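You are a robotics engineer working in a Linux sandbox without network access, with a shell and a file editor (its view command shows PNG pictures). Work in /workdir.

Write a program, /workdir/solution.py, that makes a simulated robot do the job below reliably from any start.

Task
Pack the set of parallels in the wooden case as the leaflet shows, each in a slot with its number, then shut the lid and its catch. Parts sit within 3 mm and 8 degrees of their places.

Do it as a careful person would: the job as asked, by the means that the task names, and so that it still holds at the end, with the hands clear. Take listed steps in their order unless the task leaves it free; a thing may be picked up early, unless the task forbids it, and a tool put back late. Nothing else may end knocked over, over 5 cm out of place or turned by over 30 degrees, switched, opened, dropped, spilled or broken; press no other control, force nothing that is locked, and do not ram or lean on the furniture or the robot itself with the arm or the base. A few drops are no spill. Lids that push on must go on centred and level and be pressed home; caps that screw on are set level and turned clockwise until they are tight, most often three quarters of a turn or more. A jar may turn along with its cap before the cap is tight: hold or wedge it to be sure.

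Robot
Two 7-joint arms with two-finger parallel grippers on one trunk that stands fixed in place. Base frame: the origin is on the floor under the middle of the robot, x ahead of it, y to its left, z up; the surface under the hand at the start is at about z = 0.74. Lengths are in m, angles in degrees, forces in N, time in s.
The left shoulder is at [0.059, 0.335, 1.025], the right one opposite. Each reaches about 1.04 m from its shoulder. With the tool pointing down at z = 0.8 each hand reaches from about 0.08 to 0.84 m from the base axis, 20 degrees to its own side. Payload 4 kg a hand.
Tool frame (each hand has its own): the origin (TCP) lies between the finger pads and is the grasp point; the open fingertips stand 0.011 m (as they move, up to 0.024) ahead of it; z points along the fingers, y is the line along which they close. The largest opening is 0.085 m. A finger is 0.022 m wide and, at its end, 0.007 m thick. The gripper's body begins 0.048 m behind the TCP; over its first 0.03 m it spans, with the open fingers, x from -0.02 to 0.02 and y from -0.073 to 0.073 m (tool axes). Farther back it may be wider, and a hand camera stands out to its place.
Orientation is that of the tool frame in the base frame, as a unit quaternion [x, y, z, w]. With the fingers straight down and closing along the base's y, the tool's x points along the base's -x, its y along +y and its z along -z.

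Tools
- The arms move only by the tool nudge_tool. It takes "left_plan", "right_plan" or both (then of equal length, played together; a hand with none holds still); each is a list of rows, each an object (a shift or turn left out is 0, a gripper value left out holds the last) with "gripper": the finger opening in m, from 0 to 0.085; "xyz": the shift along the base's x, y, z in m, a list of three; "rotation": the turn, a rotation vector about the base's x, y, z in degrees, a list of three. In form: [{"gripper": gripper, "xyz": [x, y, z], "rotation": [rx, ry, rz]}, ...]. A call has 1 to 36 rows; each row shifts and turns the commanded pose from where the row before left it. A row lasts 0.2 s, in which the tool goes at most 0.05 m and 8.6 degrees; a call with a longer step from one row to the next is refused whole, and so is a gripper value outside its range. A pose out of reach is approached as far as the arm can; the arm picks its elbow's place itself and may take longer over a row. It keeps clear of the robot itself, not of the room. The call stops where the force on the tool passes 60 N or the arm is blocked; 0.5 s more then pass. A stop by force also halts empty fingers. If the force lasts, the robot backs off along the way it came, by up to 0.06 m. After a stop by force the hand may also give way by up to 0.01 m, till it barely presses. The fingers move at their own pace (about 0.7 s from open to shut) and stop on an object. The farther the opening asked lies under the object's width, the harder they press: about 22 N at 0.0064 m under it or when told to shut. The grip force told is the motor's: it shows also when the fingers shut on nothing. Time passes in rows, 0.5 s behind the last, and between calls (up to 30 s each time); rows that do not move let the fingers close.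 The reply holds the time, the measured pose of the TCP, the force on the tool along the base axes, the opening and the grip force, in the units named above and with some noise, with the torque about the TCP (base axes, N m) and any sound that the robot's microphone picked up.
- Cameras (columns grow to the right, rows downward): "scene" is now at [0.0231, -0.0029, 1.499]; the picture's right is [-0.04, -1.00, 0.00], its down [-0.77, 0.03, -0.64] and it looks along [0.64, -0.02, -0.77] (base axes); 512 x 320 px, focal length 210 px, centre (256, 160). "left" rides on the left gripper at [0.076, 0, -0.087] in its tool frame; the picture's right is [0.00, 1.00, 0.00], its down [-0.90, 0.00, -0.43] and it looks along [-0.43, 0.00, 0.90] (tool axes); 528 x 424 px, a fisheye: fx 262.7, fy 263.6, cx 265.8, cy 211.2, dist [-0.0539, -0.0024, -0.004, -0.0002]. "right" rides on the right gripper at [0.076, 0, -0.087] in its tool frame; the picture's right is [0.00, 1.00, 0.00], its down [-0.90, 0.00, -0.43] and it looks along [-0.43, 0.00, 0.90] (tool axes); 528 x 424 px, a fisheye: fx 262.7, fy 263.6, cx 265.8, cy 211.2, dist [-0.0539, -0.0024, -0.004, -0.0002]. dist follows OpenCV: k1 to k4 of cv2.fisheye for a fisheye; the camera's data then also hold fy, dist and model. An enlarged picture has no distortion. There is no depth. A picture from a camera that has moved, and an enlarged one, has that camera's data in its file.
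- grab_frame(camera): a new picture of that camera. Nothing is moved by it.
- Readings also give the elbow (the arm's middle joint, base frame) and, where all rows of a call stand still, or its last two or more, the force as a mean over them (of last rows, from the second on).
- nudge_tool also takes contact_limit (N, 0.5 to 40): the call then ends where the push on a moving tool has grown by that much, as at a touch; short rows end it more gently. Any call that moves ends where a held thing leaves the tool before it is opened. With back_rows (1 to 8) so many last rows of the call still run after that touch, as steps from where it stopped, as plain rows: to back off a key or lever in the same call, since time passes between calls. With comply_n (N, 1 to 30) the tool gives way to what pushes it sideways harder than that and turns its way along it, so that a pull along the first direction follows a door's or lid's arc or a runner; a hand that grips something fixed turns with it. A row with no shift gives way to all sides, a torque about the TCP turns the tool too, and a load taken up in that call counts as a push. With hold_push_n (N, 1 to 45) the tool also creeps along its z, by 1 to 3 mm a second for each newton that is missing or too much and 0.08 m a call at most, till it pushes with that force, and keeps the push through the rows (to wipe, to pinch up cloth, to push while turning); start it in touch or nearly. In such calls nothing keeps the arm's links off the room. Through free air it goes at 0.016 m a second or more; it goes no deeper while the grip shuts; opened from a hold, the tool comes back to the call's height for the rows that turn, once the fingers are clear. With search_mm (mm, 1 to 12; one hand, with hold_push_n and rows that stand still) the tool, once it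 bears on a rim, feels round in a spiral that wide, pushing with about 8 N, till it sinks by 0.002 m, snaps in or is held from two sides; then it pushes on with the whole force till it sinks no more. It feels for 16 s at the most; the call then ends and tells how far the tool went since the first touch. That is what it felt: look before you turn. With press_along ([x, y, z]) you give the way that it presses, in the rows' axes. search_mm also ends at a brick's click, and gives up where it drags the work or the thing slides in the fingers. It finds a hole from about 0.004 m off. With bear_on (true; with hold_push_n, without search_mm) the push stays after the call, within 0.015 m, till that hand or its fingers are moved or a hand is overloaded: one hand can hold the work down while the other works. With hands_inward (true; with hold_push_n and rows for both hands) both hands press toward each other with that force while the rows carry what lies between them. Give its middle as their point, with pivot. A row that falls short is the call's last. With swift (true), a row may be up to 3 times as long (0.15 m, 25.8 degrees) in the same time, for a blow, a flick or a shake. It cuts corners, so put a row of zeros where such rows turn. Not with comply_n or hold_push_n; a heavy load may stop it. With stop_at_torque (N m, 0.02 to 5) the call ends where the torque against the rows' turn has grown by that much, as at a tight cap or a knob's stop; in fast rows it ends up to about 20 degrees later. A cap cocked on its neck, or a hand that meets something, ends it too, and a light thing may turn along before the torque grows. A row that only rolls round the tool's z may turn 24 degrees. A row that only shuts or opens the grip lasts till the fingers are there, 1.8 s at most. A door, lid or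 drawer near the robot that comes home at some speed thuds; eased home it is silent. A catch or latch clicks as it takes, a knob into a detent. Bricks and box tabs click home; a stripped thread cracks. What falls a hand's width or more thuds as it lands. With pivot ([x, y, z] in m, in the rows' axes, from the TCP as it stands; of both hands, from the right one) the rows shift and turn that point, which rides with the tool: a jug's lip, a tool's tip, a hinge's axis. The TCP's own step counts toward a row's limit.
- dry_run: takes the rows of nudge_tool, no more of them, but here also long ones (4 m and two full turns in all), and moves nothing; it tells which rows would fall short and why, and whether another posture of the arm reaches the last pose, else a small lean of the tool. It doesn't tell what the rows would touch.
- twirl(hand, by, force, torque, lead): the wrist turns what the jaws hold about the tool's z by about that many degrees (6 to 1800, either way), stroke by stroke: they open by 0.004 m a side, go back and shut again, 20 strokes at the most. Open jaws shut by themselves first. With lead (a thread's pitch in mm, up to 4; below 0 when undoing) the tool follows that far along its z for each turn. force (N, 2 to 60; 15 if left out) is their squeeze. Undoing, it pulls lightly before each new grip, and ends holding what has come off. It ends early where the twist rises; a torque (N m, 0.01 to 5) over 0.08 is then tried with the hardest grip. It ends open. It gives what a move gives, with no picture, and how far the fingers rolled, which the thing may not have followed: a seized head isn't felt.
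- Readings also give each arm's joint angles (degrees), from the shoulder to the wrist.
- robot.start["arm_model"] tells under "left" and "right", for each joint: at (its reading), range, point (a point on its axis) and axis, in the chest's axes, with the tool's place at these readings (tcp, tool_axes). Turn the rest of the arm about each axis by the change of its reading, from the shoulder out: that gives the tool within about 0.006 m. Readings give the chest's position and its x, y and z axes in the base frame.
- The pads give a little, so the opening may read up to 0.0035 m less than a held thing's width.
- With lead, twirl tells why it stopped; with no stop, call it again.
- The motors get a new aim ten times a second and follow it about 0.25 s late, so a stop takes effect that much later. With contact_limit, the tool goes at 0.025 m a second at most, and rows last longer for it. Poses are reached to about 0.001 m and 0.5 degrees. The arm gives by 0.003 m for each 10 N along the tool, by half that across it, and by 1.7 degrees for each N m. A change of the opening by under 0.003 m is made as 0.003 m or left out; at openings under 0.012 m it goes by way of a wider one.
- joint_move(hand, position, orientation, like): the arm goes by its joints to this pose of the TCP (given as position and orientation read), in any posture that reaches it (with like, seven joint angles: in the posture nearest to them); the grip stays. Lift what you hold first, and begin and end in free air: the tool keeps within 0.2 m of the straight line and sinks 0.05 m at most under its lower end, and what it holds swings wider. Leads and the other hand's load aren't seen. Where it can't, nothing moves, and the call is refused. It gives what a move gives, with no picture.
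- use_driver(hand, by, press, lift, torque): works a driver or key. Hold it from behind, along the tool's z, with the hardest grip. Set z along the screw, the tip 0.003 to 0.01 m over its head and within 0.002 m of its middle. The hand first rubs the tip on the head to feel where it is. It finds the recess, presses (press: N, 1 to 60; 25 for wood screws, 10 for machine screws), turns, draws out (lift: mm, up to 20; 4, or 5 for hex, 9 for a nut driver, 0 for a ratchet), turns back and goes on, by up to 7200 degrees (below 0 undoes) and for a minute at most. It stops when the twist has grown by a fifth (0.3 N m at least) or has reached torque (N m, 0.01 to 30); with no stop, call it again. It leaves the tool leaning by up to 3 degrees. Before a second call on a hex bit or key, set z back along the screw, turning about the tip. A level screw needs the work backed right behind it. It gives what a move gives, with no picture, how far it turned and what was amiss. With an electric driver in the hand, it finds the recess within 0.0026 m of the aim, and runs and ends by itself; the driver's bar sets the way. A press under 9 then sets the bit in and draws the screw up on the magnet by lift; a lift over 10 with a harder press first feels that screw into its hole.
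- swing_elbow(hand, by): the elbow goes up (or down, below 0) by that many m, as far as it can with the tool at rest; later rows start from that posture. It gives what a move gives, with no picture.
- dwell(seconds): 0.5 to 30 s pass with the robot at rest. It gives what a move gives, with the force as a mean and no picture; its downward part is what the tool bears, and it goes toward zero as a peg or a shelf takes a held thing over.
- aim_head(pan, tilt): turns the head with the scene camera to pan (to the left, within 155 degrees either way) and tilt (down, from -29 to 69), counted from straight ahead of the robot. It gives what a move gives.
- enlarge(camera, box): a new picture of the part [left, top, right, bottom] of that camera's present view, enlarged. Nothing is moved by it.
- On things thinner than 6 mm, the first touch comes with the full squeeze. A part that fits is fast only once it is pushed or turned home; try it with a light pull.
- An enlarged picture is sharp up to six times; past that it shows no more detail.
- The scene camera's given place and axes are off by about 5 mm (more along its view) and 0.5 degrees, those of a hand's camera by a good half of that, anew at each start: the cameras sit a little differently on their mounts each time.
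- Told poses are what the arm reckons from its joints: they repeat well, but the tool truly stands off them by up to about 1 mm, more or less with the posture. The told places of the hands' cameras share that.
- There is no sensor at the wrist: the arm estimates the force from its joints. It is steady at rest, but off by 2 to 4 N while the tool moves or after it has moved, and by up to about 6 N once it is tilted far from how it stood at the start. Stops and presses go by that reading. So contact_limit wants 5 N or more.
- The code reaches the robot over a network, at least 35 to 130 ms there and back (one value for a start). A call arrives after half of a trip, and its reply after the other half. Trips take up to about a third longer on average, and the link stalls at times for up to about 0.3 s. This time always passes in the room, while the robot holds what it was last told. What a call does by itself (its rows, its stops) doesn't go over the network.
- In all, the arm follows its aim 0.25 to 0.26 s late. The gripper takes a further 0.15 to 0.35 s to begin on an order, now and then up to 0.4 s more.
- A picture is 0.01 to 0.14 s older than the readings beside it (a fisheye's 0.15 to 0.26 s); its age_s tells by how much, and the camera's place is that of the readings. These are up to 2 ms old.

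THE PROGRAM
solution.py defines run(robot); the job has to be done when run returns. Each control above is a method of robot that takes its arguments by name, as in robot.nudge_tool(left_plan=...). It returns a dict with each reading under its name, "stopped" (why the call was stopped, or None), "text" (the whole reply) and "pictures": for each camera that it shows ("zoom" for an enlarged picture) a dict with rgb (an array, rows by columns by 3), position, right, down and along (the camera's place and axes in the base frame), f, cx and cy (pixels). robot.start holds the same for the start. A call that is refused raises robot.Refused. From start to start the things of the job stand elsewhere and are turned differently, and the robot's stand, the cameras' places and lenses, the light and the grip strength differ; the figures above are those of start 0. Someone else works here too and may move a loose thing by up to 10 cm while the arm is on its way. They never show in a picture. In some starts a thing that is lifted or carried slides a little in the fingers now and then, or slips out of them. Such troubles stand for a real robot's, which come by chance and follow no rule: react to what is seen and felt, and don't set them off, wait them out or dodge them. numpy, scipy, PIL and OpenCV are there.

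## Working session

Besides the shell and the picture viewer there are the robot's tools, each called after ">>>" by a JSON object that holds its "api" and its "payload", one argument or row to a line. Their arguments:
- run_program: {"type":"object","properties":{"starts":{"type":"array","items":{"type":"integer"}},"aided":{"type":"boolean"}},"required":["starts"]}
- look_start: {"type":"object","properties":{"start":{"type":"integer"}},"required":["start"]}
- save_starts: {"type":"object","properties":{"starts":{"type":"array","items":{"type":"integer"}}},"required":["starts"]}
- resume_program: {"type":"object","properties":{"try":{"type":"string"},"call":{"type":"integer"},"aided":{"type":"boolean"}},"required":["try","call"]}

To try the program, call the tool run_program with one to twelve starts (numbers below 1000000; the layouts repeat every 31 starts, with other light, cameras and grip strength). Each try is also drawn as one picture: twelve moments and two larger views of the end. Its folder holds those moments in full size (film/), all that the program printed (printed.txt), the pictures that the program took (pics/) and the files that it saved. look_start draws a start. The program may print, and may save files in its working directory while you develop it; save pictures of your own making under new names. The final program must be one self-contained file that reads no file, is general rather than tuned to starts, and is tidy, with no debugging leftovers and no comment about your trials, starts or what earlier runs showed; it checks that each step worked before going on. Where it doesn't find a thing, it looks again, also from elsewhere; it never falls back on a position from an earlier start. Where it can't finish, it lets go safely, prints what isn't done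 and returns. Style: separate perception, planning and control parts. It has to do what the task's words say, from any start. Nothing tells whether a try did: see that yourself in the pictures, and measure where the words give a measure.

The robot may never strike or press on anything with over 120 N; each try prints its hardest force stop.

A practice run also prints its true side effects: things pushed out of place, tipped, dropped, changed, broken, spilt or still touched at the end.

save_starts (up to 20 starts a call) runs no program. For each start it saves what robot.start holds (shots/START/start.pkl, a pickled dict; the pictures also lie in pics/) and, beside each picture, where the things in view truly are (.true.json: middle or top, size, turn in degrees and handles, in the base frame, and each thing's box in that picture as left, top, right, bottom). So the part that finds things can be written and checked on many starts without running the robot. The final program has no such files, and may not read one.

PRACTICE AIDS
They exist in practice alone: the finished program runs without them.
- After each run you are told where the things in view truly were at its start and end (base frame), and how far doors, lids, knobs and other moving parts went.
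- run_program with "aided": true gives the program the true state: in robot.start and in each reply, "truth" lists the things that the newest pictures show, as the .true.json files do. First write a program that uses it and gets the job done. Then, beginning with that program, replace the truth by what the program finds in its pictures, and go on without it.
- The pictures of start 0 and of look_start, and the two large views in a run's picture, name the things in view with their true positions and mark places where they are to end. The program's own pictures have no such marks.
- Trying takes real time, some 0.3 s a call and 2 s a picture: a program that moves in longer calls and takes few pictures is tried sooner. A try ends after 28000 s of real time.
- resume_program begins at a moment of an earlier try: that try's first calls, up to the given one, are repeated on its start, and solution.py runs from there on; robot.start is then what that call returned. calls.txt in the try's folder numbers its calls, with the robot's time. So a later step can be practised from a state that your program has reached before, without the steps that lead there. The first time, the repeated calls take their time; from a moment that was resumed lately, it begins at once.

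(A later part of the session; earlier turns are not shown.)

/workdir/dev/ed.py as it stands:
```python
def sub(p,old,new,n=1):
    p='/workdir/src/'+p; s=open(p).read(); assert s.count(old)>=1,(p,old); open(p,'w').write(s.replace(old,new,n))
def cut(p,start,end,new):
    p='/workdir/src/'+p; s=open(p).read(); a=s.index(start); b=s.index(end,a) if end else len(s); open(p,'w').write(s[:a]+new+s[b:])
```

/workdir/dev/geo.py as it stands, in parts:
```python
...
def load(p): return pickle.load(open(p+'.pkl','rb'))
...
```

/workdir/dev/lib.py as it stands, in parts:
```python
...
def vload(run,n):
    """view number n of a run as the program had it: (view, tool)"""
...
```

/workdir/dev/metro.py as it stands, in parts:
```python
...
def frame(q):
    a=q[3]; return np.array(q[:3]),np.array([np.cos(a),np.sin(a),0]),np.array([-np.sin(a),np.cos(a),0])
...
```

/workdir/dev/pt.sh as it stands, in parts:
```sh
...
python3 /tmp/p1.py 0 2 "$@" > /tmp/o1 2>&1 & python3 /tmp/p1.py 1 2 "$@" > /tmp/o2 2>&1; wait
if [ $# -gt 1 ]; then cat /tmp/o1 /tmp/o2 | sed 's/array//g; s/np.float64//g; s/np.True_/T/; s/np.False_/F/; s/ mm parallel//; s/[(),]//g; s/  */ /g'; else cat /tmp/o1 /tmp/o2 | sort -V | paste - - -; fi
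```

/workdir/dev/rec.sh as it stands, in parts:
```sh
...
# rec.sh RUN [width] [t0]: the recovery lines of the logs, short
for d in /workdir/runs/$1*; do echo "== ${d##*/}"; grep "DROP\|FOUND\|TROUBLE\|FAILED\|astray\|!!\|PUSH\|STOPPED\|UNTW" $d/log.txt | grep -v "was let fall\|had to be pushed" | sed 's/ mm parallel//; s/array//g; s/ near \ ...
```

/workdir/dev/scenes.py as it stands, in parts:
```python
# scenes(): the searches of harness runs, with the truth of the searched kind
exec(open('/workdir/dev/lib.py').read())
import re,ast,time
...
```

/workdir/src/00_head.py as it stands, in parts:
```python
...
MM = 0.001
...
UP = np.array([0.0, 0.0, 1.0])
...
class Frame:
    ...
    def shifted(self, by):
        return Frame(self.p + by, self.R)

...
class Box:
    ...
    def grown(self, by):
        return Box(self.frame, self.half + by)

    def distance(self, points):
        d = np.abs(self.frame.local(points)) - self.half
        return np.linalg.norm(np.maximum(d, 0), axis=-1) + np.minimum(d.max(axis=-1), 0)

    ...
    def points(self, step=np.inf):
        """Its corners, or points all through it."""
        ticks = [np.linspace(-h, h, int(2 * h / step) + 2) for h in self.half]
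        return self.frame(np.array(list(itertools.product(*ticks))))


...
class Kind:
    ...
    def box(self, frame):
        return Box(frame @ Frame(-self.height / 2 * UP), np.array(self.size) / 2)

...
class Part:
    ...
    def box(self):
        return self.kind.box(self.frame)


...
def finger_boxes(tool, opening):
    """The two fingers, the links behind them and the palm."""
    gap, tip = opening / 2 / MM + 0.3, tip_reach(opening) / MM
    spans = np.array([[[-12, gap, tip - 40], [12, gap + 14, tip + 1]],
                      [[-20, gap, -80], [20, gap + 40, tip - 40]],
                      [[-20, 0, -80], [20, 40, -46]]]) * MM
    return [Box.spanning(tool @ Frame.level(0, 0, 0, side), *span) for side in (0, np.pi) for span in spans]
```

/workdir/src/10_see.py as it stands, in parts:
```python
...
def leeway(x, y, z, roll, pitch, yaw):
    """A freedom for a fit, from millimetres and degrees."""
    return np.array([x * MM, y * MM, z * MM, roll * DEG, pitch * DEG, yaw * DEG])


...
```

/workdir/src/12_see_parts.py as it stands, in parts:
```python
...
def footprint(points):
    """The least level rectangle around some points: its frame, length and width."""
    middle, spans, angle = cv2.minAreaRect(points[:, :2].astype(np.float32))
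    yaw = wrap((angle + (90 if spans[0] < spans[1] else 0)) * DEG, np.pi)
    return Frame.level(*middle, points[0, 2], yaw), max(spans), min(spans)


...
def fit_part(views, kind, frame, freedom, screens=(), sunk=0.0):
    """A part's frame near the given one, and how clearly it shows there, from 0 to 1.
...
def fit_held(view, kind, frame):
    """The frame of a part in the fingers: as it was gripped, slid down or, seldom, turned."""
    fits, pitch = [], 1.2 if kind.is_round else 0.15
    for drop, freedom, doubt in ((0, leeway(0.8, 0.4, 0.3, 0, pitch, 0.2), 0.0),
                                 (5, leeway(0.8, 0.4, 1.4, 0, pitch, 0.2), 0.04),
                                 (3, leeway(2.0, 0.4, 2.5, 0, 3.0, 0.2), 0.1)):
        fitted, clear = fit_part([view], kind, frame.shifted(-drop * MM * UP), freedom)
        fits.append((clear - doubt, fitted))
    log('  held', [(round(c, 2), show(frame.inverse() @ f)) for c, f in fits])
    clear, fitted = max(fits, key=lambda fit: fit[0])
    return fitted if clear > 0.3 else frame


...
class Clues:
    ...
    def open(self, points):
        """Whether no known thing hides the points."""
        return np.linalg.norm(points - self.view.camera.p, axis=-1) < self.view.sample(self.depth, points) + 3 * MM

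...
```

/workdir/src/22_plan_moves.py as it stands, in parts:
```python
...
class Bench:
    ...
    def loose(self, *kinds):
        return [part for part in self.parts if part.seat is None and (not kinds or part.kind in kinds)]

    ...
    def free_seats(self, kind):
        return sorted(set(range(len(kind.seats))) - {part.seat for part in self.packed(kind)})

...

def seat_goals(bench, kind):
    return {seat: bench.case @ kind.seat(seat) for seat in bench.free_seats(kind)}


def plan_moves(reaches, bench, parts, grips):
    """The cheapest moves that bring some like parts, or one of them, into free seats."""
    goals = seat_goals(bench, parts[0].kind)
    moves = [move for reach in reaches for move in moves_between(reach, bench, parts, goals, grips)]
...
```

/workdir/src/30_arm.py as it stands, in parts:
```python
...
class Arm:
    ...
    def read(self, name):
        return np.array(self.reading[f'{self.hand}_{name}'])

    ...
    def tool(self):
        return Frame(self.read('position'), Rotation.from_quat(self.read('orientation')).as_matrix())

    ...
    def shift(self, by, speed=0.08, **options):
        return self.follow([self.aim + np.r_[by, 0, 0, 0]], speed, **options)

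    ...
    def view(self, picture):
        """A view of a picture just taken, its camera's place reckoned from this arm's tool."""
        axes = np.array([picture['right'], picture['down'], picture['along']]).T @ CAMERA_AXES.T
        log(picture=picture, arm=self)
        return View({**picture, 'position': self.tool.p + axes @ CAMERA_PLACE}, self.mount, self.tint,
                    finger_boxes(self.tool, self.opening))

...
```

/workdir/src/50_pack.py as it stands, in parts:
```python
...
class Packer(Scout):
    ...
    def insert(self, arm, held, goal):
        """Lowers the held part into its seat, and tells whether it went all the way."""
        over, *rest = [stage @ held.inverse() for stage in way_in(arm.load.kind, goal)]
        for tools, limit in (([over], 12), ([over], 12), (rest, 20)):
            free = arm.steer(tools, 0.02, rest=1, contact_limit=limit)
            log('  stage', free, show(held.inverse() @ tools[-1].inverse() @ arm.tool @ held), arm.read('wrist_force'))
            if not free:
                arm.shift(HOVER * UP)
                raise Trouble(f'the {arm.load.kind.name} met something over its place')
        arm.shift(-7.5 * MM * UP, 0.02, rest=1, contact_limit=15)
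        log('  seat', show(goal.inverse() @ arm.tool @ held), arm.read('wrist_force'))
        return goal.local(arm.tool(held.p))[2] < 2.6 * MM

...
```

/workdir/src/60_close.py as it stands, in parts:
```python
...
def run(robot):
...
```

View /workdir/pics/a.png

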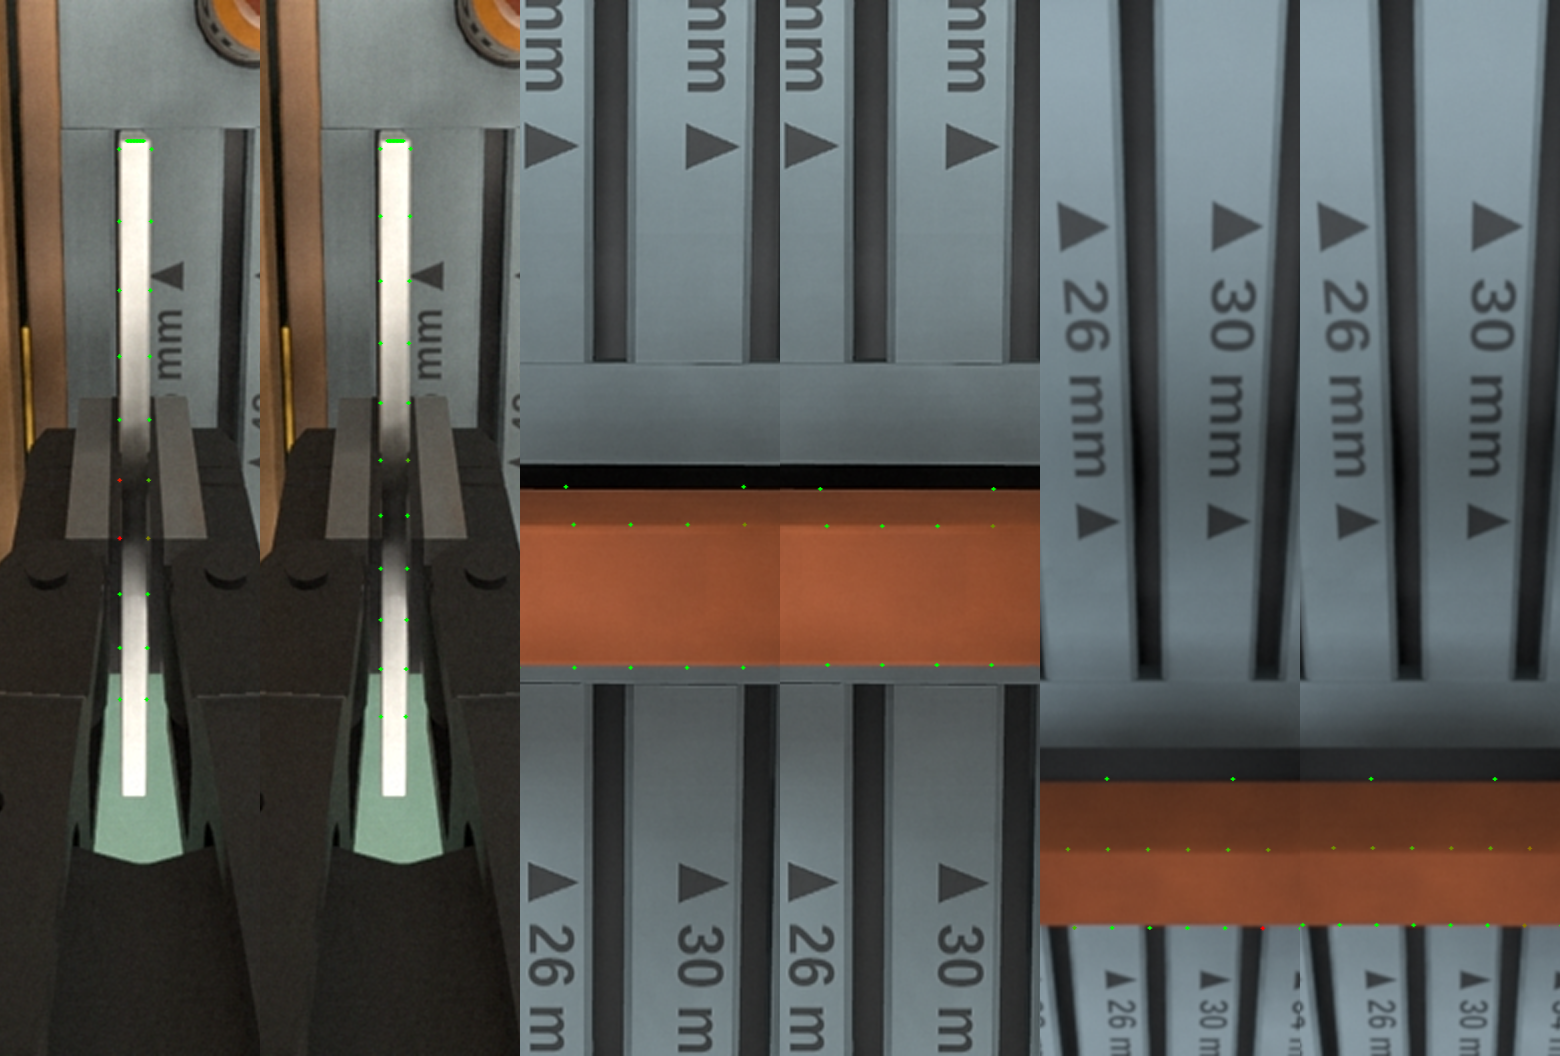

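```bash
cd /workdir; cat > /tmp/e7.py <<'EOF'
exec(open('/workdir/dev/ed.py').read())
sub('00_head.py','[[-20, 0, -80], [20, 40, -46]]]','[[-20, 0, -80], [20, 40, -50]]]')
p='12_see_parts.py'
sub(p,'''    fits, pitch = [], 1.2 if kind.is_round else 0.15
''','''    fits, pitch = [], 1.2 if kind.is_round else 0.15
    pads = [box.grown(1.3 * MM) for box in view.fingers[::3]]
''')
sub(p,"(3, leeway(2.0, 0.4, 2.5, 0, 3.0, 0.2), 0.1)):","(3, leeway(2.0, 0.4, 2.5, 0, 3.0, 0.2), 0.15)):")
sub(p,"fit_part([view], kind, frame.shifted(-drop * MM * UP), freedom)","fit_part([view], kind, frame.shifted(-drop * MM * UP), freedom, pads)")
sub('50_pack.py','arm.shift(-7.5 * MM * UP, 0.02, rest=1, contact_limit=15)','arm.shift(-13 * MM * UP, 0.02, rest=1, contact_limit=15)')
p='22_plan_moves.py'
sub(p,'''def seat_goals(bench, kind):
    return {seat: bench.case @ kind.seat(seat) for seat in bench.free_seats(kind)}
''','''def seat_goals(bench, kind):
    """The frames of a kind's free seats, but for those on which something else lies."""
    goals = {seat: bench.case @ kind.seat(seat) for seat in bench.free_seats(kind)}
    others = [part.box() for part in bench.loose() if part.kind is not kind]
    return {seat: goal for seat, goal in goals.items()
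            if all(box.distance(kind.box(goal).points(4 * MM)).min() > 0 for box in others)}
''')
EOF
python3 /tmp/e7.py
cat > dev/heldtest.py <<'EOF'
exec(open('/workdir/dev/lib.py').read())
import ast
R=[]
def log(*a,**k):
    if a and a[0]=='  held': R.append(a[1])
part=int(sys.argv[1]); i=0
for d in sorted(sum((glob.glob(f'/workdir/runs/{r}*') for r in sys.argv[2:]),[])):
    L=open(d+'/log.txt').read().split('\n'); run=d.split('/')[-1]
    for j,l in enumerate(L):
        if '  held' in l and 'stage' in L[j+1]:
            i+=1
            if i%2!=part: continue
            n=int(l.split()[1][1:]); v,tool=vload(run,n)
            if v.load is None: continue
            h=ast.literal_eval(l.split('held ')[1].replace('np.float64','').replace('np.float32','')); old=max(h,key=lambda x:x[0])[1]
            seat=next((x for x in L[j:j+6] if ' seat [' in x),''); z=float(seat.split('[')[1].split(',')[2]) if seat else 99
            fit_held(v,v.load.kind,tool@v.load.frame); new=R[-1]; k=int(np.argmax([x[0] for x in new]))
            if k or abs(old[2])>2 or new[k][0]<0.33 or abs(new[k][1][0]-old[0])>1: print(run[2:].replace('start',''),n,v.load.kind.name[:5],'was',old[0],old[2],'seat',z,'now',[round(float(x[0]),2) for x in new],*np.round(new[k][1],1)[[0,2,4]],flush=True)
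EOF
export OMP_NUM_THREADS=1; (python3 dev/heldtest.py 0 016 019 021 > /tmp/o1 2>&1 & python3 dev/heldtest.py 1 016 019 021 > /tmp/o2 2>&1; wait); cat /tmp/o1 /tmp/o2 | sort -V | grep -v "19_21 .* 34 mm"
```

```text
1_0 42 oilst was 0.1 -2.8 seat -1.6 now [0.36, 0.37, 0.27] 0.0 -2.4 -0.0
1_5 33 oilst was -0.4 -3.4 seat -2.9 now [0.52, 0.51, 0.4] -0.4 -0.9 -0.0
1_5 126 26 mm was 0.1 0.0 seat -0.1 now [0.69, 0.66, 0.55] 1.2 0.0 -0.0
1_7 41 oilst was 0.2 -0.9 seat -1.1 now [0.53, 0.54, 0.44] -0.4 -2.2 0.0
1_7 45 46 mm was -0.9 -7.9 seat -3.2 now [0.62, 0.59, 0.58] 0.0 -0.9 -0.0
1_16 51 46 mm was -0.8 -7.2 seat -3.5 now [0.72, 0.67, 0.57] -0.6 0.0 0.0
1_21 36 oilst was -0.0 -3.7 seat -2.6 now [0.53, 0.55, 0.44] -0.2 -3.8 0.0
1_27 43 oilst was -2.3 -2.9 seat -2.1 now [0.51, 0.52, 0.44] -2.4 -3.0 0.0
6_12 24 oilst was -0.2 -4.7 seat -1.3 now [0.36, 0.54, 0.44] -0.1 -4.5 0.0
6_12 48 38 mm was 0.8 -6.5 seat -1.6 now [0.52, 0.67, 0.58] 0.8 -6.5 -0.0
6_25 24 oilst was -0.0 -2.0 seat -1.6 now [0.58, 0.59, 0.48] -0.0 -2.0 0.0
6_25 48 38 mm was -0.7 -6.3 seat 6.4 now [0.4, 0.57, 0.45] -0.8 -6.5 -0.0
6_25 52 38 mm was 1.2 -2.5 seat 9.6 now [0.59, 0.58, 0.47] 2.3 -0.9 -0.4
6_25 66 38 mm was -0.0 -5.1 seat -1.1 now [0.47, 0.58, 0.48] 0.0 -4.7 -0.0
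6_27 24 oilst was -2.4 -2.3 seat 4.5 now [0.5, 0.52, 0.44] -2.4 -2.3 0.0
6_36 24 oilst was -0.1 -6.8 seat -2.5 now [0.28, 0.39, 0.29] 0.2 -7.0 0.0
6_36 36 42 mm was 1.0 -6.9 seat -1.4 now [0.63, 0.7, 0.59] 1.0 -6.9 -0.0
9_0 54 42 mm was -0.7 0.0 seat 0.5 now [0.72, 0.72, 0.61] 0.7 -0.1 -0.0
9_5 32 oilst was 0.0 -2.9 seat -2.8 now [0.5, 0.5, 0.4] -0.0 -0.2 0.0
9_7 27 oilst was -0.5 -3.6 seat 4.7 now [0.43, 0.54, 0.43] -0.4 -3.5 0.0
9_21 86 34 mm was -0.6 -3.6 seat 3.5 now [0.42, 0.61, 0.5] -0.6 -3.6 0.0
9_21 94 34 mm was -1.1 -4.1 seat 3.6 now [0.41, 0.6, 0.49] -1.1 -4.1 -0.0
9_21 102 34 mm was -0.3 -3.8 seat 3.5 now [0.41, 0.6, 0.49] -0.2 -3.6 -0.0
9_21 110 34 mm was -0.5 -3.9 seat 3.2 now [0.41, 0.57, 0.48] -0.5 -3.9 -0.0
9_21 115 34 mm was -0.5 -3.4 seat 3.4 now [0.43, 0.62, 0.51] -0.6 -3.4 -0.0
9_21 120 34 mm was -0.6 -4.6 seat 4.1 now [0.39, 0.58, 0.48] -0.6 -4.6 -0.0
9_21 125 34 mm was -0.5 -4.0 seat 3.9 now [0.39, 0.57, 0.46] -0.5 -4.0 -0.0
9_27 27 oilst was -2.4 -2.5 seat 4.8 now [0.49, 0.53, 0.45] -2.4 -2.5 0.0
```

```bash
cd /workdir && ls && wc -l src/*.py
```

```text
__pycache__
dev
old_src_016
old_src_019b
old_src_020
pics
runs
shots
solution.py
src
start0
   244 src/00_head.py
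   306 src/10_see.py
   407 src/12_see_parts.py
   276 src/20_plan.py
   472 src/22_plan_moves.py
   105 src/24_plan_case.py
   160 src/30_arm.py
   196 src/40_survey.py
   245 src/50_pack.py
   138 src/60_close.py
  2549 total
```

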